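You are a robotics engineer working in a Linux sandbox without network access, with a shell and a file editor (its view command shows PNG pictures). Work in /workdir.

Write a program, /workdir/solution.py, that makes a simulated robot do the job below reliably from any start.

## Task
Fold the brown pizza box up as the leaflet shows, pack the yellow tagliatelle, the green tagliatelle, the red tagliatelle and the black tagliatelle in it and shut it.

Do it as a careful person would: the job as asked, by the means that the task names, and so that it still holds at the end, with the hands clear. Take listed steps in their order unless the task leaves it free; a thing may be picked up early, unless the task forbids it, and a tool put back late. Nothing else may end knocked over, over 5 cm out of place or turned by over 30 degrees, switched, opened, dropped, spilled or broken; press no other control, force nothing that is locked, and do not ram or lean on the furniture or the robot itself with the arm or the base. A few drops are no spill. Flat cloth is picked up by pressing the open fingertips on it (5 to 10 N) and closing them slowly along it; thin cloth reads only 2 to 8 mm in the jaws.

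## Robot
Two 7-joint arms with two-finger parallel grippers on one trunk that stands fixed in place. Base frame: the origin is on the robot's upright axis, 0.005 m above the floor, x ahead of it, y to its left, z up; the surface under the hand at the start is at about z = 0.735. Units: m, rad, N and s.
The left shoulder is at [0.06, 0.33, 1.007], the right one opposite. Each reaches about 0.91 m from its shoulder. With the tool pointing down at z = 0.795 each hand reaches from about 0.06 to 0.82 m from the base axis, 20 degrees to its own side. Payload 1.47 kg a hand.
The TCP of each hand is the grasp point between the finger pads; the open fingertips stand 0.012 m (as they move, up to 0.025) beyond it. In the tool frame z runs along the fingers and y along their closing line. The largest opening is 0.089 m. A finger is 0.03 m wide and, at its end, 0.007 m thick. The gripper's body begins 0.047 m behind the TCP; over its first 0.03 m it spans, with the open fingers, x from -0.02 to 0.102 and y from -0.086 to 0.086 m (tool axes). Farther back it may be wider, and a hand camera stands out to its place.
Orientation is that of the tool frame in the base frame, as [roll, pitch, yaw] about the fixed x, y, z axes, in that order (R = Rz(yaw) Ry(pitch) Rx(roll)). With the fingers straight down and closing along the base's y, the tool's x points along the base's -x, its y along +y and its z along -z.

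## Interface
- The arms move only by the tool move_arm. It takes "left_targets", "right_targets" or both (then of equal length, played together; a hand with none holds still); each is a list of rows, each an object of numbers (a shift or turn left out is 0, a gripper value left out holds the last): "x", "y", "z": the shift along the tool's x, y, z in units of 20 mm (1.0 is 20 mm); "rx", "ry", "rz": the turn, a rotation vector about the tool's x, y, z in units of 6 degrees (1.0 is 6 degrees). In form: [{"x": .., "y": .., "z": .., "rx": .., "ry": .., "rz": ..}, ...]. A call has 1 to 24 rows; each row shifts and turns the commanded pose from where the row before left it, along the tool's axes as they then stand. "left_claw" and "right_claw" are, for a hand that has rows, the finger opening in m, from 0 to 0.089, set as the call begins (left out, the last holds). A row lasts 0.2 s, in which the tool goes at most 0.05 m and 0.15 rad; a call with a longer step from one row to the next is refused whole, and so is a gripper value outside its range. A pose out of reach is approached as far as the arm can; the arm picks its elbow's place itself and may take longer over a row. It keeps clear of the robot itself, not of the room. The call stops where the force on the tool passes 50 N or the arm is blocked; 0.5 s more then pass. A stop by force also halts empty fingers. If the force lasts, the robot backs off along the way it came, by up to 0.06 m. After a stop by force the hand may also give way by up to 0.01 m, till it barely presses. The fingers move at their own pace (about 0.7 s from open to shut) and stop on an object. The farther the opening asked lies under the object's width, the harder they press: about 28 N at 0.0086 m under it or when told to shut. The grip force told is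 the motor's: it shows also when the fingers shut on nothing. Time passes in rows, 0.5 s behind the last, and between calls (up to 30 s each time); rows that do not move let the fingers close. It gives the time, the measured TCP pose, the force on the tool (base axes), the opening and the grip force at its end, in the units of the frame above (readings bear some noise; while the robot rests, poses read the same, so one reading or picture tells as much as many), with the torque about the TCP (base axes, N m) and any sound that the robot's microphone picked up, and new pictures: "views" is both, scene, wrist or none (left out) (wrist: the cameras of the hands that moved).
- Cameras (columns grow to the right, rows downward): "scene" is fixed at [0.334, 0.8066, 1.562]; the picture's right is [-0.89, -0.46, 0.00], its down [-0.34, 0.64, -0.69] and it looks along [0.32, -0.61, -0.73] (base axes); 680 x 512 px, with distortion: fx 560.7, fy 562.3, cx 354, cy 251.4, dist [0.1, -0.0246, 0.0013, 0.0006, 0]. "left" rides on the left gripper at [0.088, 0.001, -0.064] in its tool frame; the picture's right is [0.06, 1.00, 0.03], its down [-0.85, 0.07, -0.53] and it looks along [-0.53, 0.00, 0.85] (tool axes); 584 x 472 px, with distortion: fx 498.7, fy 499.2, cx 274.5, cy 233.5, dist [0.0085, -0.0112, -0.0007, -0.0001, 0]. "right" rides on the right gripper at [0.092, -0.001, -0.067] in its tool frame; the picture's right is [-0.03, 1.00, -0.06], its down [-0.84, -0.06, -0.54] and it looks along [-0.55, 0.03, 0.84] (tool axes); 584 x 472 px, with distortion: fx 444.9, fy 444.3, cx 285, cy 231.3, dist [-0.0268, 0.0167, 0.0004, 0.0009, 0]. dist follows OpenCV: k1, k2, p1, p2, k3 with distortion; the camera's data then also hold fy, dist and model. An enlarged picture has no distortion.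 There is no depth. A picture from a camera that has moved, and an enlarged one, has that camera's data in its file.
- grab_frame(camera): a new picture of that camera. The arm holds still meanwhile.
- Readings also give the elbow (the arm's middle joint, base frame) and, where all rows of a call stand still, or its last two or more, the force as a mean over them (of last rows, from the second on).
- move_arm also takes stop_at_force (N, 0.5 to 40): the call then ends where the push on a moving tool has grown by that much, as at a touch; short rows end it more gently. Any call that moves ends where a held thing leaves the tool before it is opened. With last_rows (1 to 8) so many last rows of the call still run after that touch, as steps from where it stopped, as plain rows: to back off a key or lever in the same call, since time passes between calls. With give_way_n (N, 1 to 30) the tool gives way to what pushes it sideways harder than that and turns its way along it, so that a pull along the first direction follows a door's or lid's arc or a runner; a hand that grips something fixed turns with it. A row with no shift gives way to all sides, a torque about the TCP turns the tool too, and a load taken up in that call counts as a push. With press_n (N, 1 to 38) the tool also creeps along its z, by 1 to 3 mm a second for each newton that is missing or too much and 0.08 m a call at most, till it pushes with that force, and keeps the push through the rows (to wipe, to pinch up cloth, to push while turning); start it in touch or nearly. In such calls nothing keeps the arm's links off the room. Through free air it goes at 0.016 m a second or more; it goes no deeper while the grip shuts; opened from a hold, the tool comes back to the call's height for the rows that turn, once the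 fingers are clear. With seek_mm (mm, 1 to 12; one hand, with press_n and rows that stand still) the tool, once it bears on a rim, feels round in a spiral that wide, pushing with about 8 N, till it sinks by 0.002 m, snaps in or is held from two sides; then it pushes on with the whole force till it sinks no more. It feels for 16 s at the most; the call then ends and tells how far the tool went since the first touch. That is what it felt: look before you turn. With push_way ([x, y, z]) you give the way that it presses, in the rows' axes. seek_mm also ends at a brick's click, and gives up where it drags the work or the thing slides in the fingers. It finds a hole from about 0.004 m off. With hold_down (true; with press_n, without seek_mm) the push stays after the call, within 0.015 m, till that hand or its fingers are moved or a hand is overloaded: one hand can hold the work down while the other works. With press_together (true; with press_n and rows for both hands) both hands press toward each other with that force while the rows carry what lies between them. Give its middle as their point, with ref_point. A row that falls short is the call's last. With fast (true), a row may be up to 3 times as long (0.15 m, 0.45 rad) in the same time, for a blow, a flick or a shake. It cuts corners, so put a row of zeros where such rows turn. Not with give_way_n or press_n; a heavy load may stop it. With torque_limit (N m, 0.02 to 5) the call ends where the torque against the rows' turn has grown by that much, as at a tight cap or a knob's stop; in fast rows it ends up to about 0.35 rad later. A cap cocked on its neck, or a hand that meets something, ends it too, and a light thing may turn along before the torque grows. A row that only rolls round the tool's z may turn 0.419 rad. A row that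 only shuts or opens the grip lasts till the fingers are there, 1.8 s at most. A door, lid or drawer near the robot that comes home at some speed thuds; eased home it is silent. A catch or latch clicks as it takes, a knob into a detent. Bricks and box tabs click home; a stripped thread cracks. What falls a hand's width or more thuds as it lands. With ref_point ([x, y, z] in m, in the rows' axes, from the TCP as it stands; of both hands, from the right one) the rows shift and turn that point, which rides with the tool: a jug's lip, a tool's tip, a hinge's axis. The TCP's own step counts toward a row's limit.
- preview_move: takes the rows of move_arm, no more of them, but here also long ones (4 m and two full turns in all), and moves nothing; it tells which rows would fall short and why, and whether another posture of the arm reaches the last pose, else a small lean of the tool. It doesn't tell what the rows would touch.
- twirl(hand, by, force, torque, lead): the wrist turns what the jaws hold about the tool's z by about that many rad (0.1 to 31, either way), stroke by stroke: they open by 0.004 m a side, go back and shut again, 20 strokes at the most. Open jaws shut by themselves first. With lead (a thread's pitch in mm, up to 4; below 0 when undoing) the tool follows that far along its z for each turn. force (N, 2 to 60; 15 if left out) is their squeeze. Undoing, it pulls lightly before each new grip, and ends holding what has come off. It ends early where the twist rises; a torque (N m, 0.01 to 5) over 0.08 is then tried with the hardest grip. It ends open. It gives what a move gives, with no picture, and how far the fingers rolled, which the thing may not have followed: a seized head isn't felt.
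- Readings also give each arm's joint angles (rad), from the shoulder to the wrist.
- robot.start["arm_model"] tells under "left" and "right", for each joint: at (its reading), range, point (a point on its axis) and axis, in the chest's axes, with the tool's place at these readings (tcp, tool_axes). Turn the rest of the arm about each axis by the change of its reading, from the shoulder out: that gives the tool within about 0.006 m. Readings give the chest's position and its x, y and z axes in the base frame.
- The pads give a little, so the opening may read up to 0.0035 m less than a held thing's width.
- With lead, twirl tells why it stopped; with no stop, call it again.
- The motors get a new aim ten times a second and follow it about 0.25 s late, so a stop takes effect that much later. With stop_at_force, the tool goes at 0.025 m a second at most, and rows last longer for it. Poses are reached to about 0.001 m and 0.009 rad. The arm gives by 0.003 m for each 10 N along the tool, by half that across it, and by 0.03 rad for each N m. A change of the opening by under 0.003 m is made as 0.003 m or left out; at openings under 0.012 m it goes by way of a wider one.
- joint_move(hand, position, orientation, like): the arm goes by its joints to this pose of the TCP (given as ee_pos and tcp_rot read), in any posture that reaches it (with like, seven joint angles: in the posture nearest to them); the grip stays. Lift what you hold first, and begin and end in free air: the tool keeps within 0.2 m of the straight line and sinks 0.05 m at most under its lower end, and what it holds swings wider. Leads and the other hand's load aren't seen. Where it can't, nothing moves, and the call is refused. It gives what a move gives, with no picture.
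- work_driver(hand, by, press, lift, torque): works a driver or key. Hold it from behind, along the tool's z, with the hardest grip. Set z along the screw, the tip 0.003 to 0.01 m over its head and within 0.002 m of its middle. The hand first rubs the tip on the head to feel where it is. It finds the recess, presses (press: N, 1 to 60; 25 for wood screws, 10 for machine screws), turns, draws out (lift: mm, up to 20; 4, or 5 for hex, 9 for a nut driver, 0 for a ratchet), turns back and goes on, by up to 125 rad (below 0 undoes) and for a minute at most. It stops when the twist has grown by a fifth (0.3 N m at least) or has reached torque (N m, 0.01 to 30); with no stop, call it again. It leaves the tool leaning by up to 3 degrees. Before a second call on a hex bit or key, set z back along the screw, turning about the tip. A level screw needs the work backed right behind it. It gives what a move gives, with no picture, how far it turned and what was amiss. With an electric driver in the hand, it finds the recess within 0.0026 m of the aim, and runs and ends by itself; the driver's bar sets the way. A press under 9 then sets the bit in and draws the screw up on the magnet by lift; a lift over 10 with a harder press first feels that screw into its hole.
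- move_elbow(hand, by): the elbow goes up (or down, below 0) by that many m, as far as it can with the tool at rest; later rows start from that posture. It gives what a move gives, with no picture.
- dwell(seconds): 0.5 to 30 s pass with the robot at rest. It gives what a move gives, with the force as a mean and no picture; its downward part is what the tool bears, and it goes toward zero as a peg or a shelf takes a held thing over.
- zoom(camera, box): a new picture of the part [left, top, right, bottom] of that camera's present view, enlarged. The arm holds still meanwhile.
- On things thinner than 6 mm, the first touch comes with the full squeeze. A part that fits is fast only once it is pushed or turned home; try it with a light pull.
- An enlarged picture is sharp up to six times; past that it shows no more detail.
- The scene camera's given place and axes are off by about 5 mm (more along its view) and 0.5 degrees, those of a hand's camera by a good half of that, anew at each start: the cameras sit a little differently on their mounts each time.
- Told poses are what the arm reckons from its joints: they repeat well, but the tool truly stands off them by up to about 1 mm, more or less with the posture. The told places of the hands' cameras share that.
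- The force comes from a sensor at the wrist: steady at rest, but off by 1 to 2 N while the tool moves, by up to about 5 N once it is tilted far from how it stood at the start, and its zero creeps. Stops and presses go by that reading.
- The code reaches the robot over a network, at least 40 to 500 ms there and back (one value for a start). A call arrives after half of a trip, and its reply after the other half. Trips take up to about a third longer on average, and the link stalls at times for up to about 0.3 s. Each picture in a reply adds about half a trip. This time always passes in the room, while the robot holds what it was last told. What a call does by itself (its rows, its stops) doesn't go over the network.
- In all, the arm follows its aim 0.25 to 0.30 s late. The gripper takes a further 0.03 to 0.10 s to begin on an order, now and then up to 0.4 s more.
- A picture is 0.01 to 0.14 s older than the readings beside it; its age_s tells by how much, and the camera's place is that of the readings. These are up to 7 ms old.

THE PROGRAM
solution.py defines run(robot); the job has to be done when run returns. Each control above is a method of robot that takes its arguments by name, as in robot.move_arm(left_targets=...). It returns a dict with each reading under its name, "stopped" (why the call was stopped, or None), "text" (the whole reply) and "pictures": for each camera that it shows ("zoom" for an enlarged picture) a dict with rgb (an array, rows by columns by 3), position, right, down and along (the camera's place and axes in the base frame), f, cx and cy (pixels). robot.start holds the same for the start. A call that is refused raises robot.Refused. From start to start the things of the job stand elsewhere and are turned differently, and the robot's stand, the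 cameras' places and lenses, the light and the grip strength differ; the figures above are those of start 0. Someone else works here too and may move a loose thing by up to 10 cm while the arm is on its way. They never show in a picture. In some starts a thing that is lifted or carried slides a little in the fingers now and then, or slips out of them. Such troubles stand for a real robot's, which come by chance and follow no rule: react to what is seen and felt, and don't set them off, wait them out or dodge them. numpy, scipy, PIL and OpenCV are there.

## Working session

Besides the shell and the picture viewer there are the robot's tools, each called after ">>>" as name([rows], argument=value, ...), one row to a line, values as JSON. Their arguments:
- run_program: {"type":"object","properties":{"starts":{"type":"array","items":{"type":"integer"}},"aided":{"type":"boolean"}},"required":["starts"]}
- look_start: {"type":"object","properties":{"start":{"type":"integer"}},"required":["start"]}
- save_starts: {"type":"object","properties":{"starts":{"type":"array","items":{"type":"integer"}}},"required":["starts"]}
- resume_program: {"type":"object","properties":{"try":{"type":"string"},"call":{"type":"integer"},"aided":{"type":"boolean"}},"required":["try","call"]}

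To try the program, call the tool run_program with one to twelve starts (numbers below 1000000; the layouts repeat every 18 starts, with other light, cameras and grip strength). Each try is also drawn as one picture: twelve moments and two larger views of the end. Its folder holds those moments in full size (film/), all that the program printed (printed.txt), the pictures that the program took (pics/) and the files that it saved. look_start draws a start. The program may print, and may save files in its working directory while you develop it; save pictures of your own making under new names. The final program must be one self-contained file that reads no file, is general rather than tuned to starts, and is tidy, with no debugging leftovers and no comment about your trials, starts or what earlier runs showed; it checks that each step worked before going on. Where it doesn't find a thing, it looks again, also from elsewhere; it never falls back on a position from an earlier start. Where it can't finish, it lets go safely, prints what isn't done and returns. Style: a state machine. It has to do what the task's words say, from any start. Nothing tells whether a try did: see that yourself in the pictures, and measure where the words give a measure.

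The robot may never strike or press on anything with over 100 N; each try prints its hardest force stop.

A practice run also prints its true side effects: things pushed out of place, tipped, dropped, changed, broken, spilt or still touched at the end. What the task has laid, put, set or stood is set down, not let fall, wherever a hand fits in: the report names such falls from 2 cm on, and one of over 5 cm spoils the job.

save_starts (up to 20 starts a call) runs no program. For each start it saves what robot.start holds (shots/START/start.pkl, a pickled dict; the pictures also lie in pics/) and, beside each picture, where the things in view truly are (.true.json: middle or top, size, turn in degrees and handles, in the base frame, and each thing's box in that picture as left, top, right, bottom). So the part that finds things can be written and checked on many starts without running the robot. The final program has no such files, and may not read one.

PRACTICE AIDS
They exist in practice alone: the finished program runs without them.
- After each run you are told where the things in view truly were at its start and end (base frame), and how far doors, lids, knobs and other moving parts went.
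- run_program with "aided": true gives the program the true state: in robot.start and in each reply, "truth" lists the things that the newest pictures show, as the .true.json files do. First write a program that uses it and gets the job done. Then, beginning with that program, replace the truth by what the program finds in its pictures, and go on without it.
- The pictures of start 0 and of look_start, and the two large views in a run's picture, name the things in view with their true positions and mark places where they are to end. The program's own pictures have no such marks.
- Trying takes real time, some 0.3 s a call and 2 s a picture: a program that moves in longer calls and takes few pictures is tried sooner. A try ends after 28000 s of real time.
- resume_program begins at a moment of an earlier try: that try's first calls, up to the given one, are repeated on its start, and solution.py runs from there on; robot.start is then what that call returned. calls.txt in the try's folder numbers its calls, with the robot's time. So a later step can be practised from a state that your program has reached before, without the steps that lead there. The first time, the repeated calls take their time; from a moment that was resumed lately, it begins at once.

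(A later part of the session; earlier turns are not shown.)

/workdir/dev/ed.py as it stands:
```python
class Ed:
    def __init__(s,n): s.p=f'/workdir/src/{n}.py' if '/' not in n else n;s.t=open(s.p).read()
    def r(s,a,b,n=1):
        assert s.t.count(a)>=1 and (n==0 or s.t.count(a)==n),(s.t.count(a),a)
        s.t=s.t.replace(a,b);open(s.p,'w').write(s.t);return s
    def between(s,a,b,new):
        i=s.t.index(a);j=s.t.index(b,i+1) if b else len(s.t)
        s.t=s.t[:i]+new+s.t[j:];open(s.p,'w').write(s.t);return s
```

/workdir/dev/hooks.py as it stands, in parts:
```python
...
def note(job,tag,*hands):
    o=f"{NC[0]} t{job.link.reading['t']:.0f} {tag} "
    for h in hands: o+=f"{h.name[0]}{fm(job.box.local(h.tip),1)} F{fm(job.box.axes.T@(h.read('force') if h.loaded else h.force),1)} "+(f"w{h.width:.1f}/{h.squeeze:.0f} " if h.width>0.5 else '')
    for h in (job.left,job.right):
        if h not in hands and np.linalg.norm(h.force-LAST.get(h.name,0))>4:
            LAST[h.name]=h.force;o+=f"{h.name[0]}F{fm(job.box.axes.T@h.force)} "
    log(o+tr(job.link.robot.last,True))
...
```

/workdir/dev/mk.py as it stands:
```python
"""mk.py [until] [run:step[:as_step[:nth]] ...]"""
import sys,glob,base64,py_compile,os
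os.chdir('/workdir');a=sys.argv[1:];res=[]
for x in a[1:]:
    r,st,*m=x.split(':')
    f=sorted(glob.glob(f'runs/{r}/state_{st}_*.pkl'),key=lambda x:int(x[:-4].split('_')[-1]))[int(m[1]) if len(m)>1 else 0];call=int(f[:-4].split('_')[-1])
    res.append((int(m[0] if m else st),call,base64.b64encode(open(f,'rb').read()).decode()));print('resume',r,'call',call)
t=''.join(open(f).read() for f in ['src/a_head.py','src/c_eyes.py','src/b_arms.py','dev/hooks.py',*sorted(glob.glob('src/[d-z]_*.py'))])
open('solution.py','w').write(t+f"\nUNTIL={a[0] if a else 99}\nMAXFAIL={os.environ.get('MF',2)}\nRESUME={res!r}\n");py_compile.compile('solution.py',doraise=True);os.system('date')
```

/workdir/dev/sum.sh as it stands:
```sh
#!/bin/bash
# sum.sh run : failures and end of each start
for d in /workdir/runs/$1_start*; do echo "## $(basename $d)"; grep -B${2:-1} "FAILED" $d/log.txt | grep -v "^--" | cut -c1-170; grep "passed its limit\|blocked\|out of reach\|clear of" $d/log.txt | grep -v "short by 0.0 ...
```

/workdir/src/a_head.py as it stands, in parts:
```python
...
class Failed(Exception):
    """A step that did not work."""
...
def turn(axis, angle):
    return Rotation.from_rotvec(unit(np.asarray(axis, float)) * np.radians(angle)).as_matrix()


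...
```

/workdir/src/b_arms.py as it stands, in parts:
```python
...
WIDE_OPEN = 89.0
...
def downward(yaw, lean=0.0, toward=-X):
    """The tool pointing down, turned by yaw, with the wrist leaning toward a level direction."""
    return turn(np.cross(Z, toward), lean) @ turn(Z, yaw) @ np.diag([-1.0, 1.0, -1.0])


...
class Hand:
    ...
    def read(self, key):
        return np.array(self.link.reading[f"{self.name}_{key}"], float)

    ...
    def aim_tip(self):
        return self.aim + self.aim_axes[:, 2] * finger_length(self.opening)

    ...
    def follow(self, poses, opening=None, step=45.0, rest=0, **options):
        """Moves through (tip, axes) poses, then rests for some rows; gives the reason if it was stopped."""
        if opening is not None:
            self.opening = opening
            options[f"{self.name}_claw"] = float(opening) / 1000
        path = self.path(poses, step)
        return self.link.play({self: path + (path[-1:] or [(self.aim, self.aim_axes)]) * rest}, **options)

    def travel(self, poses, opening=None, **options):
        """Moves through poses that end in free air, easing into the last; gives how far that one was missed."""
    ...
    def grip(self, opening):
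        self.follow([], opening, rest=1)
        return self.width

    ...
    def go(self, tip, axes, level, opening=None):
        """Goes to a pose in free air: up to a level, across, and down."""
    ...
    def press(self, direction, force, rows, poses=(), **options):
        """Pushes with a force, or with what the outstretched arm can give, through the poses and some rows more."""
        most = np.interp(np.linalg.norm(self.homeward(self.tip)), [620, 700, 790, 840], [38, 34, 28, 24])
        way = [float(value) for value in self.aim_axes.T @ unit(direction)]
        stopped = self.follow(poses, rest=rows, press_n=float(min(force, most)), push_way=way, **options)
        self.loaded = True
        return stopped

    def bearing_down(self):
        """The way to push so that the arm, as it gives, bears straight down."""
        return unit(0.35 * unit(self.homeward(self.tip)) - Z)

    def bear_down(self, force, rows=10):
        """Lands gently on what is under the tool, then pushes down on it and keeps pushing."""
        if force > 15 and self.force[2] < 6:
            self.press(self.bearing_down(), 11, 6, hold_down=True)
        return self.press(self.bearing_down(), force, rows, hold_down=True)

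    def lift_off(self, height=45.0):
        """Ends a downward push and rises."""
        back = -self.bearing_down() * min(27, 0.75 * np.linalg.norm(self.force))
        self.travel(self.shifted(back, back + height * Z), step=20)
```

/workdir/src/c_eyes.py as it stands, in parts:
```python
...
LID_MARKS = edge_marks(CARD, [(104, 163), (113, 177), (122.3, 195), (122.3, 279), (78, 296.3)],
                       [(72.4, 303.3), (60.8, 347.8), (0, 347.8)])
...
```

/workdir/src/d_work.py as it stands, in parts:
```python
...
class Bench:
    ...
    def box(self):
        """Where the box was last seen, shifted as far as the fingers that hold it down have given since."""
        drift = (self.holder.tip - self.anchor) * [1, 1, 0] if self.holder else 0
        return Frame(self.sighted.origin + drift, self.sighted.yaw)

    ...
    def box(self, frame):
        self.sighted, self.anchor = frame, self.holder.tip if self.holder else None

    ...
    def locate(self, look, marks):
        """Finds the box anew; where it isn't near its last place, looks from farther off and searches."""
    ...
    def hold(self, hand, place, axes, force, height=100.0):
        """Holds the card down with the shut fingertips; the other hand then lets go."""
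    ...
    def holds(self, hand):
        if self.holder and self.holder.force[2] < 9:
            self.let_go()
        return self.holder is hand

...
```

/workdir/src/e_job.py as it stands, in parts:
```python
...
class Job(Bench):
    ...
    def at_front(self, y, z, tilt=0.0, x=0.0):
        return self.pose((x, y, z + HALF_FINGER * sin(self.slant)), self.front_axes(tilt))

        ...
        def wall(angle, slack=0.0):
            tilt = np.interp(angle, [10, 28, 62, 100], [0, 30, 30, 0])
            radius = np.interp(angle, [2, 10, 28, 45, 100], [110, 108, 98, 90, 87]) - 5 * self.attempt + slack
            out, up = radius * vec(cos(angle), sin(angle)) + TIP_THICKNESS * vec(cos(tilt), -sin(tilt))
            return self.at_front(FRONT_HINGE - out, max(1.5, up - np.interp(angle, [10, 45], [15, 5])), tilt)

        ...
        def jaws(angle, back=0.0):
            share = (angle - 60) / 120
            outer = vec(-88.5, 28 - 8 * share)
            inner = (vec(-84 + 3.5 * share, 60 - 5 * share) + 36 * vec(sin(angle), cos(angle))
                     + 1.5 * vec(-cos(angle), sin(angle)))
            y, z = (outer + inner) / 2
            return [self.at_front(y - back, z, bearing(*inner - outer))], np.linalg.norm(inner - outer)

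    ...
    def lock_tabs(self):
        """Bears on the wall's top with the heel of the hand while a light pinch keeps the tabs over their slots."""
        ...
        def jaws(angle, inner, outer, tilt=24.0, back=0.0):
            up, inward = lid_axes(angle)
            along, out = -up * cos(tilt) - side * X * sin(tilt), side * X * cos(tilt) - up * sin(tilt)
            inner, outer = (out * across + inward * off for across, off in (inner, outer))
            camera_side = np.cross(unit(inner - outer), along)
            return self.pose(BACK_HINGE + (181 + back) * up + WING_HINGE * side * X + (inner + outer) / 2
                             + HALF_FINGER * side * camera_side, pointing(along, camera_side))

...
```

```bash
cd /workdir
python3 - <<'E'
exec(open('/workdir/dev/ed.py').read())
e=Ed('e_job')
e.between('''    def lock_tabs(self):''','''    def pinch_front''','''    def lock_tabs(self):
        """Bears on the wall's top with the heel of the hand. A loose pinch lets the tabs sink, a hard one lines them up."""
        hand, heard = self.right, self.link.clicks
        heeled = turn(Y, -45) @ downward(180)
        for opening, height in ((32, 27), (25, 28), (18, 31), (12, 34), (0, 35)):
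            pose = self.pose((28, max(opening, 9) / 2 - 88, height), heeled)
            hand.follow([pose], opening, step=5 if opening > 30 else 1.5)
        note(self, 'pinch', hand)  #D
        hand.grip(9)
        hand.bear_down(11)
        way = hand.bearing_down() + 0.25 * self.box.axes @ Y
        for opening, force in ((9, 20), (9, 30), (9, 36), (0, 34), (9, 37), (0, 20), (9, 37), (0, 34), (10, 38), (0, 36)):
            hand.press(way, force, 8, opening=opening, hold_down=True)
            note(self, f'borne {opening} {force}', hand)  #D
            if self.link.clicks > heard:
                break
        hand.press(hand.bearing_down(), 35, 8, opening=26)
        if self.link.clicks == heard:
            hand.grip(WIDE_OPEN)
        hand.lift_off(70)
        note(self, 'off', hand)  #D
        if self.link.clicks == heard:
            raise Failed("they did not click")

''')
e.r('''    def pry_front(self):
        hand = self.right
        if not self.holds(self.left):
            self.locate(self.look_at_lid, LID_MARKS)
            self.hold(self.left, (0, 50), downward(10, 16, Y), 27)
''','''    def hold_for_front(self):
        if not self.holds(self.left):
            self.locate(self.look_at_lid, LID_MARKS)
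            self.hold(self.left, (0, 50), downward(10, 16, Y), 27)

    def pry_front(self):
        hand = self.right
        self.hold_for_front()
''')
e.r('''over them."""
        hand = self.right
''','''over them."""
        hand = self.right
        self.hold_for_front()
''')
e.r('''over the ears."""
        hand = self.right
''','''over the ears."""
        hand = self.right
        self.hold_for_front()
''')
e.r('''        tip, axes = wall(2, 14)
        hand.travel([(tip + 35 * Z, axes), (tip, axes)])
''','''        hand.go(*wall(2, 14), hand.aim_tip[2], 0.0)
''')
e.r('''self.at_front(-100, 112), self.at_front(-170, 112), self.at_front(-170, 80)], step=20)''','''self.at_front(-100, 112), self.at_front(-170, 112)], step=20)''')
e.r('''        hand.travel(*jaws(60, 48))
''','''        hand.go(*self.at_front(-170, 80), hand.aim_tip[2])
        hand.travel(*jaws(60, 48))
''')
E
MF=3 python3 dev/mk.py
```

```text
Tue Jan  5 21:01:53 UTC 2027
```

>>> run_program(starts=[1,9,10,12,14,15,16,17], aided=true)

```text
start 1: the program ran to its end; ended at 635 s after 319 calls; force stops 0; side effects: none; picture: runs/057_start1/film.png
truly, at the start (base frame, m): brown pizza box middle [0.544, 0.11, 0.744], turned 20.0 degrees; tagliatelle middle [0.538, -0.153, 0.755], turned -131.0 degrees; brown pizza box inside top [0.543, 0.111, 0.745], turned 20.0 degrees; tagliatelle middle [0.704, -0.163, 0.755], turned 91.0 degrees; tagliatelle middle [0.55, -0.369, 0.755], turned 77.0 degrees; tagliatelle middle [0.63, -0.305, 0.755], turned -145.0 degrees; brown pizza box left side middle [0.442, 0.073, 0.744], turned to 0.0 degrees (shut 90.0, open 0.0); brown pizza box left front ear middle [0.48, -0.033, 0.744], turned to -0.0 degrees (shut 90.0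, open 0.0); brown pizza box left back ear middle [0.404, 0.179, 0.744], turned to 0.0 degrees (shut 90.0, open 0.0); chilli oil bottle middle [0.596, -0.53, 0.843], turned 82.0 degrees; brown pizza box front wall middle [0.582, 0.003, 0.744], turned to -0.0 degrees (shut 90.0, open 0.0); brown pizza box back wall middle [0.506, 0.216, 0.744], turned to -0.0 degrees (shut 90.0, open 0.0); brown pizza box wall top middle [0.592, -0.025, 0.744], turned to -0.0 degrees (shut 90.0, open 0.0); brown pizza box inner wall middle [0.602, -0.053, 0.744], turned to -0.0 degrees (shut 90.0, open 0.0); brown pizza box left lid wing middle [0.376, 0.288, 0.744], turned to -0.0 degrees (shut 90.0, open 0.0); brown pizza box right side middle [0.646, 0.146, 0.744], turned to -0.0 degrees (shut 90.0, open 0.0)
truly, at the end (base frame, m): brown pizza box middle [0.52, 0.014, 0.744], turned 0.0 degrees; brown pizza box wall top middle [0.519, -0.069, 0.797], turned to 86.9 degrees (shut 90.0, open 0.0); brown pizza box front wall middle [0.519, -0.073, 0.77], turned to 89.5 degrees (shut 90.0, open 0.0); brown pizza box inner wall middle [0.519, -0.065, 0.771], turned to 92.4 degrees (shut 90.0, open 0.0); brown pizza box lid flap middle [0.519, -0.061, 0.773], turned to 86.8 degrees (shut 90.0, open 0.0); brown pizza box lid middle [0.52, 0.021, 0.796], turned to 92.9 degrees (shut 90.0, open 0.0); brown pizza box right lid wing middle [0.597, 0.018, 0.775], turned to 89.0 degrees (shut 90.0, open 0.0); brown pizza box left lid wing middle [0.442, 0.018, 0.775], turned to 89.7 degrees (shut 90.0, open 0.0); brown pizza box right side middle [0.601, 0.014, 0.77], turned to 89.4 degrees (shut 90.0, open 0.0); brown pizza box left side middle [0.438, 0.015, 0.77], turned to 89.4 degrees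 (shut 90.0, open 0.0); pink salt vial middle [0.766, -0.305, 0.797], turned 25.0 degrees; brown pizza box back wall middle [0.52, 0.102, 0.77], turned to 87.6 degrees (shut 90.0, open 0.0); brown pizza box left back ear middle [0.467, 0.098, 0.77], turned to 89.5 degrees (shut 90.0, open 0.0); chilli oil bottle middle [0.596, -0.53, 0.843], turned 82.0 degrees
truly, parts that move: brown pizza box left side turns from 90 (shut) to 0 (open) degrees: 0 at the start, -0.1 to 161.9 on the way, 89.4 at the end; brown pizza box left front ear turns from 90 (shut) to 0 (open) degrees: -0 at the start, -78.9 to 160.6 on the way, 89.6 at the end; brown pizza box left back ear turns from 90 (shut) to 0 (open) degrees: 0 at the start, -78.9 to 166.7 on the way, 89.5 at the end; brown pizza box front wall turns from 90 (shut) to 0 (open) degrees: -0 at the start, -0 to 91.5 on the way, 89.5 at the end; brown pizza box back wall turns from 90 (shut) to 0 (open) degrees: -0 at the start, -0.1 to 90.5 on the way, 87.6 at the end; brown pizza box wall top turns from 90 (shut) to 0 (open) degrees: -0 at the start, -0.1 to 90.1 on the way, 86.9 at the end; brown pizza box inner wall turns from 90 (shut) to 0 (open) degrees: -0 at the start, -1.1 to 122.6 on the way, 92.4 at the end; brown pizza box left lid wing turns from 90 (shut) to 0 (open) degrees: -0 at the start, -0 to 172 on the way, 89.7 at the end

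start 9: the program ran to its end; ended at 639 s after 313 calls; force stops 0; side effects: none; picture: runs/057_start9/film.png
truly, at the start (base frame, m): brown pizza box middle [0.561, 0.304, 0.74], turned 2.0 degrees; tagliatelle middle [0.597, -0.017, 0.752], turned 139.0 degrees; brown pizza box inside top [0.56, 0.305, 0.742], turned 2.0 degrees; tagliatelle middle [0.477, -0.046, 0.752], turned -58.0 degrees; tagliatelle middle [0.697, 0.016, 0.752], turned -110.0 degrees; tagliatelle middle [0.673, -0.109, 0.752], turned 78.0 degrees; brown pizza box left side middle [0.452, 0.3, 0.74], turned to -0.0 degrees (shut 90.0, open 0.0); brown pizza box left back ear middle [0.449, 0.413, 0.74], turned to 0.0 degrees (shut 90.0, open 0.0); brown pizza box left front ear middle [0.456, 0.188, 0.74], turned to -0.0 degrees (shut 90.0, open 0.0); brown pizza box back wall middle [0.557, 0.417, 0.74], turned to -0.0 degrees (shut 90.0, open 0.0); brown pizza box front wall middle [0.564, 0.19, 0.74], turned to -0.0 degrees (shut 90.0, open 0.0); brown pizza box wall top middle [0.565, 0.16, 0.74], turned to -0.0 degrees (shut 90.0, open 0.0); brown pizza box left lid wing middle [0.456, 0.525, 0.74], turned to 0.0 degrees (shut 90.0, open 0.0); brown pizza box inner wall middle [0.566, 0.131, 0.74], turned to -0.0 degrees (shut 90.0, open 0.0); brown pizza box right side middle [0.669, 0.307, 0.74], turned to -0.0 degrees (shut 90.0, open 0.0); brown pizza box lid middle [0.554, 0.525, 0.74], turned to 0.0 degrees (shut 90.0, open 0.0)
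truly, at the end (base frame, m): brown pizza box middle [0.477, 0.102, 0.74], turned 3.0 degrees; brown pizza box wall top middle [0.481, 0.018, 0.793], turned to 87.7 degrees (shut 90.0, open 0.0); brown pizza box front wall middle [0.481, 0.015, 0.767], turned to 89.5 degrees (shut 90.0, open 0.0); brown pizza box inner wall middle [0.481, 0.022, 0.767], turned to 91.5 degrees (shut 90.0, open 0.0); brown pizza box lid flap middle [0.48, 0.027, 0.769], turned to 86.6 degrees (shut 90.0, open 0.0); brown pizza box lid middle [0.476, 0.109, 0.792], turned to 93.2 degrees (shut 90.0, open 0.0); brown pizza box left lid wing middle [0.4, 0.102, 0.771], turned to 89.7 degrees (shut 90.0, open 0.0); brown pizza box right lid wing middle [0.553, 0.11, 0.771], turned to 90.7 degrees (shut 90.0, open 0.0); brown pizza box left side middle [0.395, 0.098, 0.767], turned to 89.4 degrees (shut 90.0, open 0.0); brown pizza box right side middle [0.559, 0.106, 0.767], turned to 89.4 degrees (shut 90.0, open 0.0); brown pizza box back wall middle [0.473, 0.19, 0.767], turned to 87.7 degrees (shut 90.0, open 0.0); brown pizza box left back ear middle [0.42, 0.183, 0.767], turned to 89.5 degrees (shut 90.0, open 0.0); yellow salt vial middle [0.807, -0.209, 0.794], turned 38.0 degrees
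truly, parts that move: brown pizza box left side turns from 90 (shut) to 0 (open) degrees: -0 at the start, -0 to 161.8 on the way, 89.4 at the end; brown pizza box left back ear turns from 90 (shut) to 0 (open) degrees: 0 at the start, -78.9 to 166.8 on the way, 89.5 at the end; brown pizza box left front ear turns from 90 (shut) to 0 (open) degrees: -0 at the start, -78.9 to 162.2 on the way, 89.6 at the end; brown pizza box back wall turns from 90 (shut) to 0 (open) degrees: -0 at the start, -0.1 to 90.5 on the way, 87.7 at the end; brown pizza box front wall turns from 90 (shut) to 0 (open) degrees: -0 at the start, -0.2 to 90.9 on the way, 89.5 at the end; brown pizza box wall top turns from 90 (shut) to 0 (open) degrees: -0 at the start, -0.1 to 89.8 on the way, 87.7 at the end; brown pizza box left lid wing turns from 90 (shut) to 0 (open) degrees: 0 at the start, 0 to 172 on the way, 89.7 at the end; brown pizza box inner wall turns from 90 (shut) to 0 (open) degrees: -0 at the start, -0 to 116.8 on the way, 91.5 at the end

start 10: the program ran to its end; ended at 540 s after 245 calls; force stops 0; side effects: none; picture: runs/057_start10/film.png
truly, at the start (base frame, m): brown pizza box middle [0.612, 0.286, 0.732], turned -24.0 degrees; tagliatelle middle [0.633, -0.011, 0.744], turned -7.0 degrees; brown pizza box inside top [0.613, 0.288, 0.733], turned -24.0 degrees; tagliatelle middle [0.677, -0.101, 0.744], turned -140.0 degrees; tagliatelle middle [0.563, -0.182, 0.744], turned 172.0 degrees; tagliatelle middle [0.533, -0.071, 0.744], turned -153.0 degrees; brown pizza box left front ear middle [0.468, 0.226, 0.732], turned to -0.0 degrees (shut 90.0, open 0.0); brown pizza box left side middle [0.513, 0.329, 0.732], turned to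 -0.0 degrees (shut 90.0, open 0.0); brown pizza box front wall middle [0.567, 0.182, 0.732], turned to -0.0 degrees (shut 90.0, open 0.0); brown pizza box wall top middle [0.555, 0.155, 0.732], turned to -0.0 degrees (shut 90.0, open 0.0); brown pizza box inner wall middle [0.544, 0.128, 0.732], turned to -0.0 degrees (shut 90.0, open 0.0); brown pizza box left back ear middle [0.558, 0.433, 0.732], turned to 0.0 degrees (shut 90.0, open 0.0); brown pizza box right front ear middle [0.667, 0.14, 0.732], turned to -0.0 degrees (shut 90.0, open 0.0); brown pizza box back wall middle [0.658, 0.39, 0.732], turned to -0.0 degrees (shut 90.0, open 0.0); brown pizza box right side middle [0.712, 0.243, 0.732], turned to -0.0 degrees (shut 90.0, open 0.0)
truly, at the end (base frame, m): brown pizza box middle [0.565, 0.114, 0.732], turned 2.0 degrees; tagliatelle middle [0.633, -0.011, 0.744], turned -7.0 degrees; brown pizza box inside top [0.565, 0.116, 0.733], turned 2.0 degrees; tagliatelle middle [0.677, -0.101, 0.744], turned -140.0 degrees; tagliatelle middle [0.563, -0.182, 0.744], turned 172.0 degrees; tagliatelle middle [0.533, -0.071, 0.744], turned -153.0 degrees; brown pizza box lid flap middle [0.554, 0.38, 0.874], turned to 55.2 degrees (shut 90.0, open 0.0); brown pizza box wall top middle [0.568, 0.031, 0.786], turned to 80.0 degrees (shut 90.0, open 0.0); brown pizza box right front ear middle [0.621, 0.033, 0.759], turned to 89.6 degrees (shut 90.0, open 0.0); brown pizza box inner wall middle [0.568, 0.034, 0.76], turned to 99.1 degrees (shut 90.0, open 0.0); brown pizza box front wall middle [0.568, 0.027, 0.759], turned to 89.5 degrees (shut 90.0, open 0.0); brown pizza box left front ear middle [0.516, 0.028, 0.759], turned to 89.6 degrees (shut 90.0,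 open 0.0); brown pizza box right side middle [0.647, 0.117, 0.759], turned to 88.9 degrees (shut 90.0, open 0.0); brown pizza box left lid wing middle [0.481, 0.301, 0.826], turned to 92.4 degrees (shut 90.0, open 0.0); brown pizza box lid middle [0.557, 0.312, 0.807], turned to -0.1 degrees (shut 90.0, open 0.0); brown pizza box right lid wing middle [0.633, 0.307, 0.826], turned to 92.3 degrees (shut 90.0, open 0.0)
truly, parts that move: brown pizza box left front ear turns from 90 (shut) to 0 (open) degrees: -0 at the start, -68.6 to 161.3 on the way, 89.6 at the end; brown pizza box left side turns from 90 (shut) to 0 (open) degrees: -0 at the start, -0.1 to 159.3 on the way, 88.9 at the end; brown pizza box front wall turns from 90 (shut) to 0 (open) degrees: -0 at the start, -0.2 to 91.5 on the way, 89.5 at the end; brown pizza box wall top turns from 90 (shut) to 0 (open) degrees: -0 at the start, -0.1 to 83.4 on the way, 80 at the end; brown pizza box inner wall turns from 90 (shut) to 0 (open) degrees: -0 at the start, -0 to 123.1 on the way, 99.1 at the end; brown pizza box left back ear turns from 90 (shut) to 0 (open) degrees: 0 at the start, -68.6 to 166 on the way, 85.6 at the end; brown pizza box right front ear turns from 90 (shut) to 0 (open) degrees: -0 at the start, -58.3 to 160.4 on the way, 89.6 at the end; brown pizza box back wall turns from 90 (shut) to 0 (open) degrees: -0 at the start, -0.1 to 77.5 on the way, 33.9 at the end
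Could not pick up the yellow tagliatelle: the yellow tagliatelle is no longer where it was seen.
Could not pick up the yellow tagliatelle: the yellow tagliatelle is no longer where it was seen.
Could not pick up the yellow tagliatelle: the yellow tagliatelle is no longer where it was seen.
Could not pick up the yellow tagliatelle: the yellow tagliatelle is no longer where it was seen.
Not done: pick up the yellow tagliatelle; pack the yellow tagliatelle; pick up the green tagliatelle; pack the green tagliatelle; pick up the red tagliatelle; pack the red tagliatelle; pick up the black tagliatelle; pack the black tagliatelle; shut the lid; see that the lid stays shut

start 12: the program ran to its end; ended at 612 s after 314 calls; force stops 0; side effects: none; picture: runs/057_start12/film.png
truly, at the start (base frame, m): brown pizza box middle [0.527, 0.175, 0.738], turned 4.0 degrees; tagliatelle middle [0.588, -0.089, 0.749], turned 144.0 degrees; brown pizza box inside top [0.526, 0.177, 0.74], turned 4.0 degrees; tagliatelle middle [0.505, -0.147, 0.749], turned 156.0 degrees; tagliatelle middle [0.557, -0.298, 0.749], turned 112.0 degrees; tagliatelle middle [0.728, 0.0, 0.749], turned 142.0 degrees; brown pizza box left side middle [0.419, 0.168, 0.738], turned to -0.0 degrees (shut 90.0, open 0.0); brown pizza box left front ear middle [0.426, 0.056, 0.738], turned to -0.0 degrees (shut 90.0, open 0.0); brown pizza box front wall middle [0.534, 0.062, 0.738], turned to -0.0 degrees (shut 90.0, open 0.0); brown pizza box left back ear middle [0.411, 0.28, 0.738], turned to 0.0 degrees (shut 90.0, open 0.0); brown pizza box wall top middle [0.536, 0.032, 0.738], turned to -0.0 degrees (shut 90.0, open 0.0); brown pizza box back wall middle [0.519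, 0.288, 0.738], turned to -0.0 degrees (shut 90.0, open 0.0); brown pizza box inner wall middle [0.538, 0.003, 0.738], turned to -0.0 degrees (shut 90.0, open 0.0); brown pizza box right side middle [0.635, 0.182, 0.738], turned to -0.0 degrees (shut 90.0, open 0.0); brown pizza box right front ear middle [0.642, 0.07, 0.738], turned to -0.0 degrees (shut 90.0, open 0.0); white salt vial middle [0.519, -0.471, 0.792], turned -110.0 degrees
truly, at the end (base frame, m): brown pizza box middle [0.468, 0.073, 0.738], turned -2.0 degrees; brown pizza box wall top middle [0.465, -0.01, 0.791], turned to 86.8 degrees (shut 90.0, open 0.0); brown pizza box front wall middle [0.465, -0.013, 0.765], turned to 89.5 degrees (shut 90.0, open 0.0); brown pizza box inner wall middle [0.465, -0.006, 0.765], turned to 92.4 degrees (shut 90.0, open 0.0); brown pizza box lid flap middle [0.465, -0.002, 0.769], turned to 87.2 degrees (shut 90.0, open 0.0); brown pizza box lid middle [0.468, 0.081, 0.791], turned to 92.5 degrees (shut 90.0, open 0.0); brown pizza box left lid wing middle [0.391, 0.08, 0.77], turned to 90.1 degrees (shut 90.0, open 0.0); brown pizza box right lid wing middle [0.545, 0.074, 0.77], turned to 89.3 degrees (shut 90.0, open 0.0); brown pizza box left side middle [0.386, 0.077, 0.765], turned to 89.3 degrees (shut 90.0, open 0.0); brown pizza box right side middle [0.55, 0.07, 0.765], turned to 89.3 degrees (shut 90.0, open 0.0); brown pizza box left back ear middle [0.419, 0.159, 0.765], turned to 89.5 degrees (shut 90.0, open 0.0); brown pizza box back wall middle [0.471, 0.161, 0.765], turned to 87.6 degrees (shut 90.0, open 0.0); white salt vial middle [0.519, -0.471, 0.792], turned -110.0 degrees
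truly, parts that move: brown pizza box left side turns from 90 (shut) to 0 (open) degrees: -0 at the start, -0 to 162.1 on the way, 89.3 at the end; brown pizza box left front ear turns from 90 (shut) to 0 (open) degrees: -0 at the start, -78.8 to 164.5 on the way, 89.6 at the end; brown pizza box front wall turns from 90 (shut) to 0 (open) degrees: -0 at the start, -0.1 to 90.6 on the way, 89.5 at the end; brown pizza box left back ear turns from 90 (shut) to 0 (open) degrees: 0 at the start, -78.8 to 169.3 on the way, 89.5 at the end; brown pizza box wall top turns from 90 (shut) to 0 (open) degrees: -0 at the start, -0.1 to 89.9 on the way, 86.8 at the end; brown pizza box back wall turns from 90 (shut) to 0 (open) degrees: -0 at the start, -0.2 to 90.5 on the way, 87.6 at the end; brown pizza box inner wall turns from 90 (shut) to 0 (open) degrees: -0 at the start, -0 to 124.4 on the way, 92.4 at the end; brown pizza box right side turns from 90 (shut) to 0 (open) degrees: -0 at the start, -0 to 161.8 on the way, 89.3 at the end

start 14: the program ran to its end; ended at 699 s after 312 calls; force stops 0; side effects: none; picture: runs/057_start14/film.png
truly, at the start (base frame, m): brown pizza box middle [0.545, 0.279, 0.74], turned 17.0 degrees; tagliatelle middle [0.546, -0.053, 0.752], turned 158.0 degrees; brown pizza box inside top [0.545, 0.281, 0.742], turned 17.0 degrees; tagliatelle middle [0.831, -0.01, 0.752], turned 51.0 degrees; tagliatelle middle [0.653, -0.02, 0.752], turned -158.0 degrees; tagliatelle middle [0.464, -0.07, 0.752], turned -118.0 degrees; brown pizza box left side middle [0.442, 0.247, 0.74], turned to -0.0 degrees (shut 90.0, open 0.0); brown pizza box left back ear middle [0.409, 0.354, 0.74], turned to 0.0 degrees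 (shut 90.0, open 0.0); brown pizza box left front ear middle [0.475, 0.139, 0.74], turned to -0.0 degrees (shut 90.0, open 0.0); brown pizza box back wall middle [0.511, 0.387, 0.74], turned to -0.0 degrees (shut 90.0, open 0.0); brown pizza box left lid wing middle [0.385, 0.465, 0.74], turned to 0.0 degrees (shut 90.0, open 0.0); brown pizza box front wall middle [0.579, 0.171, 0.74], turned to -0.0 degrees (shut 90.0, open 0.0); brown pizza box wall top middle [0.588, 0.142, 0.74], turned to -0.0 degrees (shut 90.0, open 0.0); brown pizza box lid middle [0.479, 0.49, 0.74], turned to 0.0 degrees (shut 90.0, open 0.0); brown pizza box inner wall middle [0.596, 0.114, 0.74], turned to -0.0 degrees (shut 90.0, open 0.0); brown pizza box right side middle [0.648, 0.311, 0.74], turned to -0.0 degrees (shut 90.0, open 0.0)
truly, at the end (base frame, m): brown pizza box middle [0.485, 0.089, 0.74], turned 2.0 degrees; brown pizza box wall top middle [0.489, 0.006, 0.793], turned to 89.9 degrees (shut 90.0, open 0.0); brown pizza box front wall middle [0.489, 0.002, 0.767], turned to 89.5 degrees (shut 90.0, open 0.0); brown pizza box inner wall middle [0.489, 0.01, 0.767], turned to 89.3 degrees (shut 90.0, open 0.0); brown pizza box lid flap middle [0.488, 0.014, 0.771], turned to 87.1 degrees (shut 90.0, open 0.0); brown pizza box lid middle [0.485, 0.096, 0.793], turned to 92.6 degrees (shut 90.0, open 0.0); chilli oil bottle middle [0.748, -0.181, 0.839], turned 60.0 degrees; brown pizza box left lid wing middle [0.409, 0.09, 0.772], turned to 91.4 degrees (shut 90.0, open 0.0); brown pizza box right lid wing middle [0.562, 0.096, 0.772], turned to 91.5 degrees (shut 90.0, open 0.0); brown pizza box left side middle [0.404, 0.086, 0.767], turned to 89.3 degrees (shut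 90.0, open 0.0); brown pizza box right side middle [0.567, 0.093, 0.767], turned to 89.3 degrees (shut 90.0, open 0.0); brown pizza box left back ear middle [0.43, 0.171, 0.767], turned to 89.5 degrees (shut 90.0, open 0.0); brown pizza box back wall middle [0.482, 0.177, 0.767], turned to 87.6 degrees (shut 90.0, open 0.0)
truly, parts that move: brown pizza box left side turns from 90 (shut) to 0 (open) degrees: -0 at the start, -0 to 161.3 on the way, 89.3 at the end; brown pizza box left back ear turns from 90 (shut) to 0 (open) degrees: 0 at the start, -77.7 to 170.8 on the way, 89.5 at the end; brown pizza box left front ear turns from 90 (shut) to 0 (open) degrees: -0 at the start, -77.7 to 164.8 on the way, 89.6 at the end; brown pizza box back wall turns from 90 (shut) to 0 (open) degrees: -0 at the start, -0.1 to 90.5 on the way, 87.6 at the end; brown pizza box left lid wing turns from 90 (shut) to 0 (open) degrees: 0 at the start, 0 to 172 on the way, 91.4 at the end; brown pizza box front wall turns from 90 (shut) to 0 (open) degrees: -0 at the start, -0.2 to 90.7 on the way, 89.5 at the end; brown pizza box wall top turns from 90 (shut) to 0 (open) degrees: -0 at the start, -0.1 to 97.3 on the way, 89.9 at the end; brown pizza box lid turns from 90 (shut) to 0 (open) degrees: 0 at the start, -2.3 to 92.6 on the way, 92.6 at the end

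start 15: the program ran to its end; ended at 633 s after 285 calls; force stops 0; side effects: none; picture: runs/057_start15/film.png
truly, at the start (base frame, m): brown pizza box middle [0.525, 0.303, 0.739], turned 6.0 degrees; tagliatelle middle [0.514, -0.179, 0.751], turned 105.0 degrees; brown pizza box inside top [0.525, 0.305, 0.74], turned 6.0 degrees; tagliatelle middle [0.712, -0.034, 0.751], turned 175.0 degrees; tagliatelle middle [0.561, -0.047, 0.751], turned -130.0 degrees; tagliatelle middle [0.445, -0.035, 0.751], turned -174.0 degrees; brown pizza box left side middle [0.418, 0.291, 0.739], turned to -0.0 degrees (shut 90.0, open 0.0); brown pizza box left front ear middle [0.43, 0.179, 0.739], turned to -0.0 degrees (shut 90.0, open 0.0); brown pizza box left back ear middle [0.406, 0.403, 0.739], turned to 0.0 degrees (shut 90.0, open 0.0); brown pizza box front wall middle [0.538, 0.19, 0.739], turned to -0.0 degrees (shut 90.0, open 0.0); brown pizza box wall top middle [0.541, 0.161, 0.739], turned to -0.0 degrees (shut 90.0, open 0.0); brown pizza box back wall middle [0.513, 0.415, 0.739], turned to -0.0 degrees (shut 90.0, open 0.0); brown pizza box inner wall middle [0.544, 0.131, 0.739], turned to -0.0 degrees (shut 90.0, open 0.0); yellow salt vial middle [0.69, -0.13, 0.792], turned 119.0 degrees; brown pizza box left lid wing middle [0.404, 0.516, 0.739], turned to 0.0 degrees (shut 90.0, open 0.0); brown pizza box right side middle [0.633, 0.315, 0.739], turned to -0.0 degrees (shut 90.0, open 0.0)
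truly, at the end (base frame, m): brown pizza box middle [0.422, 0.11, 0.739], turned 4.0 degrees; tagliatelle middle [0.451, 0.147, 0.754], turned 134.0 degrees; brown pizza box inside top [0.422, 0.112, 0.74], turned 4.0 degrees; tagliatelle middle [0.476, 0.095, 0.754], turned -171.0 degrees; tagliatelle middle [0.561, -0.047, 0.751], turned -130.0 degrees; tagliatelle middle [0.445, -0.035, 0.751], turned -174.0 degrees; brown pizza box wall top middle [0.428, 0.027, 0.792], turned to 86.4 degrees (shut 90.0, open 0.0); brown pizza box right side middle [0.503, 0.116, 0.766], turned to 90.3 degrees (shut 90.0, open 0.0); brown pizza box right front ear middle [0.48, 0.031, 0.765], turned to 89.6 degrees (shut 90.0, open 0.0); brown pizza box right back ear middle [0.468, 0.197, 0.765], turned to 90.2 degrees (shut 90.0, open 0.0); brown pizza box inner wall middle [0.428, 0.031, 0.766], turned to 92.8 degrees (shut 90.0, open 0.0); brown pizza box front wall middle [0.428, 0.023, 0.766], turned to 89.5 degrees (shut 90.0, open 0.0); brown pizza box right lid wing middle [0.485, 0.307, 0.83], turned to 90.3 degrees (shut 90.0, open 0.0); brown pizza box left front ear middle [0.375, 0.023, 0.766], turned to 89.6 degrees (shut 90.0, open 0.0); brown pizza box left back ear middle [0.364, 0.191, 0.766], turned to 87.2 degrees (shut 90.0, open 0.0); brown pizza box left side middle [0.34, 0.104, 0.766], turned to 89.2 degrees (shut 90.0, open 0.0)
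truly, parts that move: brown pizza box left side turns from 90 (shut) to 0 (open) degrees: -0 at the start, -0 to 162 on the way, 89.2 at the end; brown pizza box left front ear turns from 90 (shut) to 0 (open) degrees: -0 at the start, -78.8 to 162.7 on the way, 89.6 at the end; brown pizza box left back ear turns from 90 (shut) to 0 (open) degrees: 0 at the start, -78.9 to 167.3 on the way, 87.2 at the end; brown pizza box front wall turns from 90 (shut) to 0 (open) degrees: -0 at the start, -0 to 91.5 on the way, 89.5 at the end; brown pizza box wall top turns from 90 (shut) to 0 (open) degrees: -0 at the start, -0.1 to 89.4 on the way, 86.4 at the end; brown pizza box back wall turns from 90 (shut) to 0 (open) degrees: -0 at the start, -0 to 76.6 on the way, 32.7 at the end; brown pizza box inner wall turns from 90 (shut) to 0 (open) degrees: -0 at the start, -0 to 123.7 on the way, 92.8 at the end; brown pizza box left lid wing turns from 90 (shut) to 0 (open) degrees: 0 at the start, 0 to 172 on the way, 91.5 at the end
Could not pack the green tagliatelle: the green tagliatelle slipped from the jaws.
Could not pick up the green tagliatelle: the fingers did not get round the green tagliatelle.
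Could not pack the green tagliatelle: the box was lost from sight.
Could not pick up the green tagliatelle: the fingers did not get round the green tagliatelle.
Not done: pick up the green tagliatelle; pack the green tagliatelle; pick up the red tagliatelle; pack the red tagliatelle; pick up the black tagliatelle; pack the black tagliatelle; shut the lid; see that the lid stays shut

start 16: the program ran to its end; ended at 634 s after 316 calls; force stops 0; side effects: none; picture: runs/057_start16/film.png
truly, at the start (base frame, m): brown pizza box middle [0.562, 0.093, 0.734], turned 34.0 degrees; tagliatelle middle [0.489, -0.112, 0.747], turned 70.0 degrees; brown pizza box inside top [0.561, 0.094, 0.736], turned 34.0 degrees; tagliatelle middle [0.506, -0.223, 0.747], turned 169.0 degrees; tagliatelle middle [0.582, -0.138, 0.747], turned -61.0 degrees; tagliatelle middle [0.673, -0.242, 0.747], turned -51.0 degrees; brown pizza box left back ear middle [0.41, 0.125, 0.734], turned to 0.0 degrees (shut 90.0, open 0.0); brown pizza box back wall middle [0.499, 0.186, 0.734], turned to -0.0 degrees (shut 90.0, open 0.0); brown pizza box left side middle [0.473, 0.032, 0.734], turned to 0.0 degrees (shut 90.0, open 0.0); brown pizza box left lid wing middle [0.356, 0.224, 0.734], turned to 0.0 degrees (shut 90.0, open 0.0); brown pizza box lid middle [0.438, 0.276, 0.734], turned to 0.0 degrees (shut 90.0, open 0.0); brown pizza box right back ear middle [0.589, 0.246, 0.734], turned to 0.0 degrees (shut 90.0, open 0.0); brown pizza box right side middle [0.652, 0.153, 0.734], turned to -0.0 degrees (shut 90.0, open 0.0); brown pizza box left front ear middle [0.536, -0.061, 0.734], turned to -0.0 degrees (shut 90.0, open 0.0); brown pizza box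 right lid wing middle [0.517, 0.333, 0.734], turned to 0.0 degrees (shut 90.0, open 0.0); brown pizza box front wall middle [0.626, -0.001, 0.734], turned to -0.0 degrees (shut 90.0, open 0.0)
truly, at the end (base frame, m): brown pizza box middle [0.538, 0.027, 0.734], turned 6.0 degrees; brown pizza box wall top middle [0.546, -0.056, 0.787], turned to 88.4 degrees (shut 90.0, open 0.0); brown pizza box front wall middle [0.546, -0.059, 0.761], turned to 89.5 degrees (shut 90.0, open 0.0); brown pizza box inner wall middle [0.545, -0.052, 0.761], turned to 91.0 degrees (shut 90.0, open 0.0); brown pizza box lid flap middle [0.545, -0.048, 0.762], turned to 86.3 degrees (shut 90.0, open 0.0); brown pizza box left front ear middle [0.493, -0.061, 0.761], turned to 89.6 degrees (shut 90.0, open 0.0); brown pizza box lid middle [0.537, 0.034, 0.786], turned to 93.3 degrees (shut 90.0, open 0.0); brown pizza box left lid wing middle [0.46, 0.024, 0.765], turned to 89.7 degrees (shut 90.0, open 0.0); brown pizza box right lid wing middle [0.614, 0.039, 0.765], turned to 89.7 degrees (shut 90.0, open 0.0); brown pizza box left side middle [0.456, 0.019, 0.761], turned to 89.4 degrees (shut 90.0, open 0.0); brown pizza box right side middle [0.619, 0.035, 0.761], turned to 89.4 degrees (shut 90.0, open 0.0); brown pizza box back wall middle [0.529, 0.114, 0.761], turned to 87.7 degrees (shut 90.0, open 0.0); brown pizza box left back ear middle [0.477, 0.105, 0.761], turned to 89.5 degrees (shut 90.0, open 0.0)
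truly, parts that move: brown pizza box left back ear turns from 90 (shut) to 0 (open) degrees: 0 at the start, -78.8 to 167.3 on the way, 89.5 at the end; brown pizza box back wall turns from 90 (shut) to 0 (open) degrees: -0 at the start, -0.2 to 90.5 on the way, 87.7 at the end; brown pizza box left side turns from 90 (shut) to 0 (open) degrees: 0 at the start, -0.1 to 162.1 on the way, 89.4 at the end; brown pizza box left lid wing turns from 90 (shut) to 0 (open) degrees: 0 at the start, 0 to 172 on the way, 89.7 at the end; brown pizza box lid turns from 90 (shut) to 0 (open) degrees: 0 at the start, -2.6 to 93.3 on the way, 93.3 at the end; brown pizza box right back ear turns from 90 (shut) to 0 (open) degrees: 0 at the start, -78.9 to 168.3 on the way, 89.5 at the end; brown pizza box right side turns from 90 (shut) to 0 (open) degrees: -0 at the start, -0 to 161.9 on the way, 89.4 at the end; brown pizza box left front ear turns from 90 (shut) to 0 (open) degrees: -0 at the start, -78.8 to 162.7 on the way, 89.6 at the end

start 17: the program ran to its end; ended at 672 s after 317 calls; force stops 0; side effects: none; picture: runs/057_start17/film.png
truly, at the start (base frame, m): brown pizza box middle [0.629, 0.185, 0.731], turned 11.0 degrees; tagliatelle middle [0.577, -0.23, 0.743], turned 10.0 degrees; brown pizza box inside top [0.629, 0.186, 0.733], turned 11.0 degrees; tagliatelle middle [0.589, -0.071, 0.743], turned -96.0 degrees; tagliatelle middle [0.736, -0.131, 0.743], turned -71.0 degrees; tagliatelle middle [0.654, -0.106, 0.743], turned 40.0 degrees; brown pizza box left side middle [0.523, 0.164, 0.731], turned to -0.0 degrees (shut 90.0, open 0.0); brown pizza box left back ear middle [0.502, 0.275, 0.731], turned to 0.0 degrees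 (shut 90.0, open 0.0); brown pizza box left front ear middle [0.544, 0.054, 0.731], turned to -0.0 degrees (shut 90.0, open 0.0); brown pizza box back wall middle [0.607, 0.296, 0.731], turned to -0.0 degrees (shut 90.0, open 0.0); brown pizza box left lid wing middle [0.491, 0.387, 0.731], turned to 0.0 degrees (shut 90.0, open 0.0); brown pizza box front wall middle [0.65, 0.073, 0.731], turned to -0.0 degrees (shut 90.0, open 0.0); brown pizza box wall top middle [0.656, 0.044, 0.731], turned to -0.0 degrees (shut 90.0, open 0.0); brown pizza box inner wall middle [0.661, 0.015, 0.731], turned to -0.0 degrees (shut 90.0, open 0.0); brown pizza box lid middle [0.587, 0.402, 0.731], turned to 0.0 degrees (shut 90.0, open 0.0); tumbler middle [0.854, -0.27, 0.776], turned -48.0 degrees
truly, at the end (base frame, m): brown pizza box middle [0.552, 0.074, 0.731], turned 4.0 degrees; brown pizza box wall top middle [0.558, -0.009, 0.785], turned to 89.9 degrees (shut 90.0, open 0.0); brown pizza box front wall middle [0.559, -0.012, 0.758], turned to 89.5 degrees (shut 90.0, open 0.0); brown pizza box inner wall middle [0.558, -0.005, 0.758], turned to 89.4 degrees (shut 90.0, open 0.0); brown pizza box lid flap middle [0.558, -0.001, 0.761], turned to 86.8 degrees (shut 90.0, open 0.0); brown pizza box left front ear middle [0.506, -0.013, 0.758], turned to 89.6 degrees (shut 90.0, open 0.0); brown pizza box lid middle [0.552, 0.081, 0.784], turned to 93.0 degrees (shut 90.0, open 0.0); brown pizza box right lid wing middle [0.629, 0.084, 0.763], turned to 90.3 degrees (shut 90.0, open 0.0); brown pizza box left lid wing middle [0.475, 0.073, 0.763], turned to 90.0 degrees (shut 90.0, open 0.0); brown pizza box right side middle [0.634, 0.08, 0.758], turned to 89.4 degrees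 (shut 90.0, open 0.0); brown pizza box left side middle [0.471, 0.068, 0.758], turned to 89.4 degrees (shut 90.0, open 0.0); brown pizza box back wall middle [0.546, 0.162, 0.758], turned to 87.6 degrees (shut 90.0, open 0.0); brown pizza box left back ear middle [0.494, 0.154, 0.758], turned to 89.5 degrees (shut 90.0, open 0.0); tumbler middle [0.854, -0.27, 0.776], turned -48.0 degrees
truly, parts that move: brown pizza box left side turns from 90 (shut) to 0 (open) degrees: -0 at the start, -0 to 162 on the way, 89.4 at the end; brown pizza box left back ear turns from 90 (shut) to 0 (open) degrees: 0 at the start, -78.9 to 168.4 on the way, 89.5 at the end; brown pizza box left front ear turns from 90 (shut) to 0 (open) degrees: -0 at the start, -78.9 to 164.3 on the way, 89.6 at the end; brown pizza box back wall turns from 90 (shut) to 0 (open) degrees: -0 at the start, -0 to 90.5 on the way, 87.6 at the end; brown pizza box left lid wing turns from 90 (shut) to 0 (open) degrees: 0 at the start, 0 to 172 on the way, 90 at the end; brown pizza box front wall turns from 90 (shut) to 0 (open) degrees: -0 at the start, -0.1 to 90.7 on the way, 89.5 at the end; brown pizza box wall top turns from 90 (shut) to 0 (open) degrees: -0 at the start, -0.1 to 98.1 on the way, 89.9 at the end; brown pizza box inner wall turns from 90 (shut) to 0 (open) degrees: -0 at the start, -1 to 110.1 on the way, 89.4 at the end
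```

```bash
cd /workdir && dev/sum.sh 057 2
```

```text
## 057_start1
END done real662 box(520 14 744)0 F=90 I=92 LFe=90
## 057_start10
grasp (632 -12 743) 61 64 36 64 97 113 214 204 217 209 192 226 230 225 206 176 161 118 94 98 122 85 118 121 201
near [] true(0.6 1.0 1.1) 58
FAILED the yellow tagliatelle is no longer where it was seen
grasp (633 -12 743) 71 64 48 67 97 116 214 202 205 213 180 214 230 237 210 179 158 118 96 102 122 84 130 134 213
near [] true(0.5 0.7 1.1) 59
FAILED the yellow tagliatelle is no longer where it was seen
grasp (633 -12 743) 61 64 48 52 94 113 214 204 208 210 180 214 218 225 206 176 158 118 94 114 122 85 130 118 213
near [] true(0.5 0.8 1.1) 59
FAILED the yellow tagliatelle is no longer where it was seen
grasp (632 -12 743) 72 64 48 55 97 116 214 213 207 213 180 214 215 237 192 176 161 146 94 102 122 86 132 134 213
near [] true(0.7 0.5 1.1) 58
FAILED the yellow tagliatelle is no longer where it was seen
END give up real576 box(565 114 732)2 F=90 I=99 LF
## 057_start12
END done real641 box(468 73 738)-2 F=90 I=92 LFe=9
## 057_start14
END done real715 box(485 89 740)2 F=90 I=89 LFe=90
## 057_start15
   ! 249 stopped in row 14 (right hand): the held thing left the tool; the commanded pose is now the measured one
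249 t568 down r(30.6 -31.2 76.9) F(0.1 -0.5 -0.1) w51.9/0 
FAILED the green tagliatelle slipped from the jaws
grasp (504 110 750) 69 77 90 101 109 136 164 183 215 232 240 221 197 142 106 82 71 67 68 77 90 101 110 137 162
near [('(-0.5 -4.9 0.0)', 2, np.float64(0.92))] true(-0.1 -0.3 3.6) 54
FAILED the fingers did not get round the green tagliatelle
271 locate err(3.3 -117.9)3.1 moved (-25 114) -0.6 sup4 c0.32
273 locate err(3.2 -122.7)2.7 moved (-25 119) -0.2 sup4 c0.29
FAILED the box was lost from sight
grasp (491 110 750) 82 94 74 57 74 70 154 178 192 227 230 216 209 186 174 133 86 82 82 94 73 57 74 71 140
near [('(-5.0 2.5 0.0)', -1, np.float64(0.85))] true(0.1 -0.0 3.6) 56
FAILED the fingers did not get round the green tagliatelle
   ! 240 right: row 7 (row 7: the arm is stretched; short by 0.005 m and 0.07 rad)
END give up real653 box(422 110 739)4 F=90 I=93 LB
## 057_start16
END done real657 box(538 27 734)6 F=90 I=91 LFe=90
## 057_start17
END done real696 box(552 74 731)4 F=90 I=89 LFe=90
## 057_start9
   ! 251 right: row 8 (row 8: the arm is stretched; short by 0.004 m and 0.07 rad)
END done real657 box(477 102 740)3 F=90 I=92 LFe=9
```

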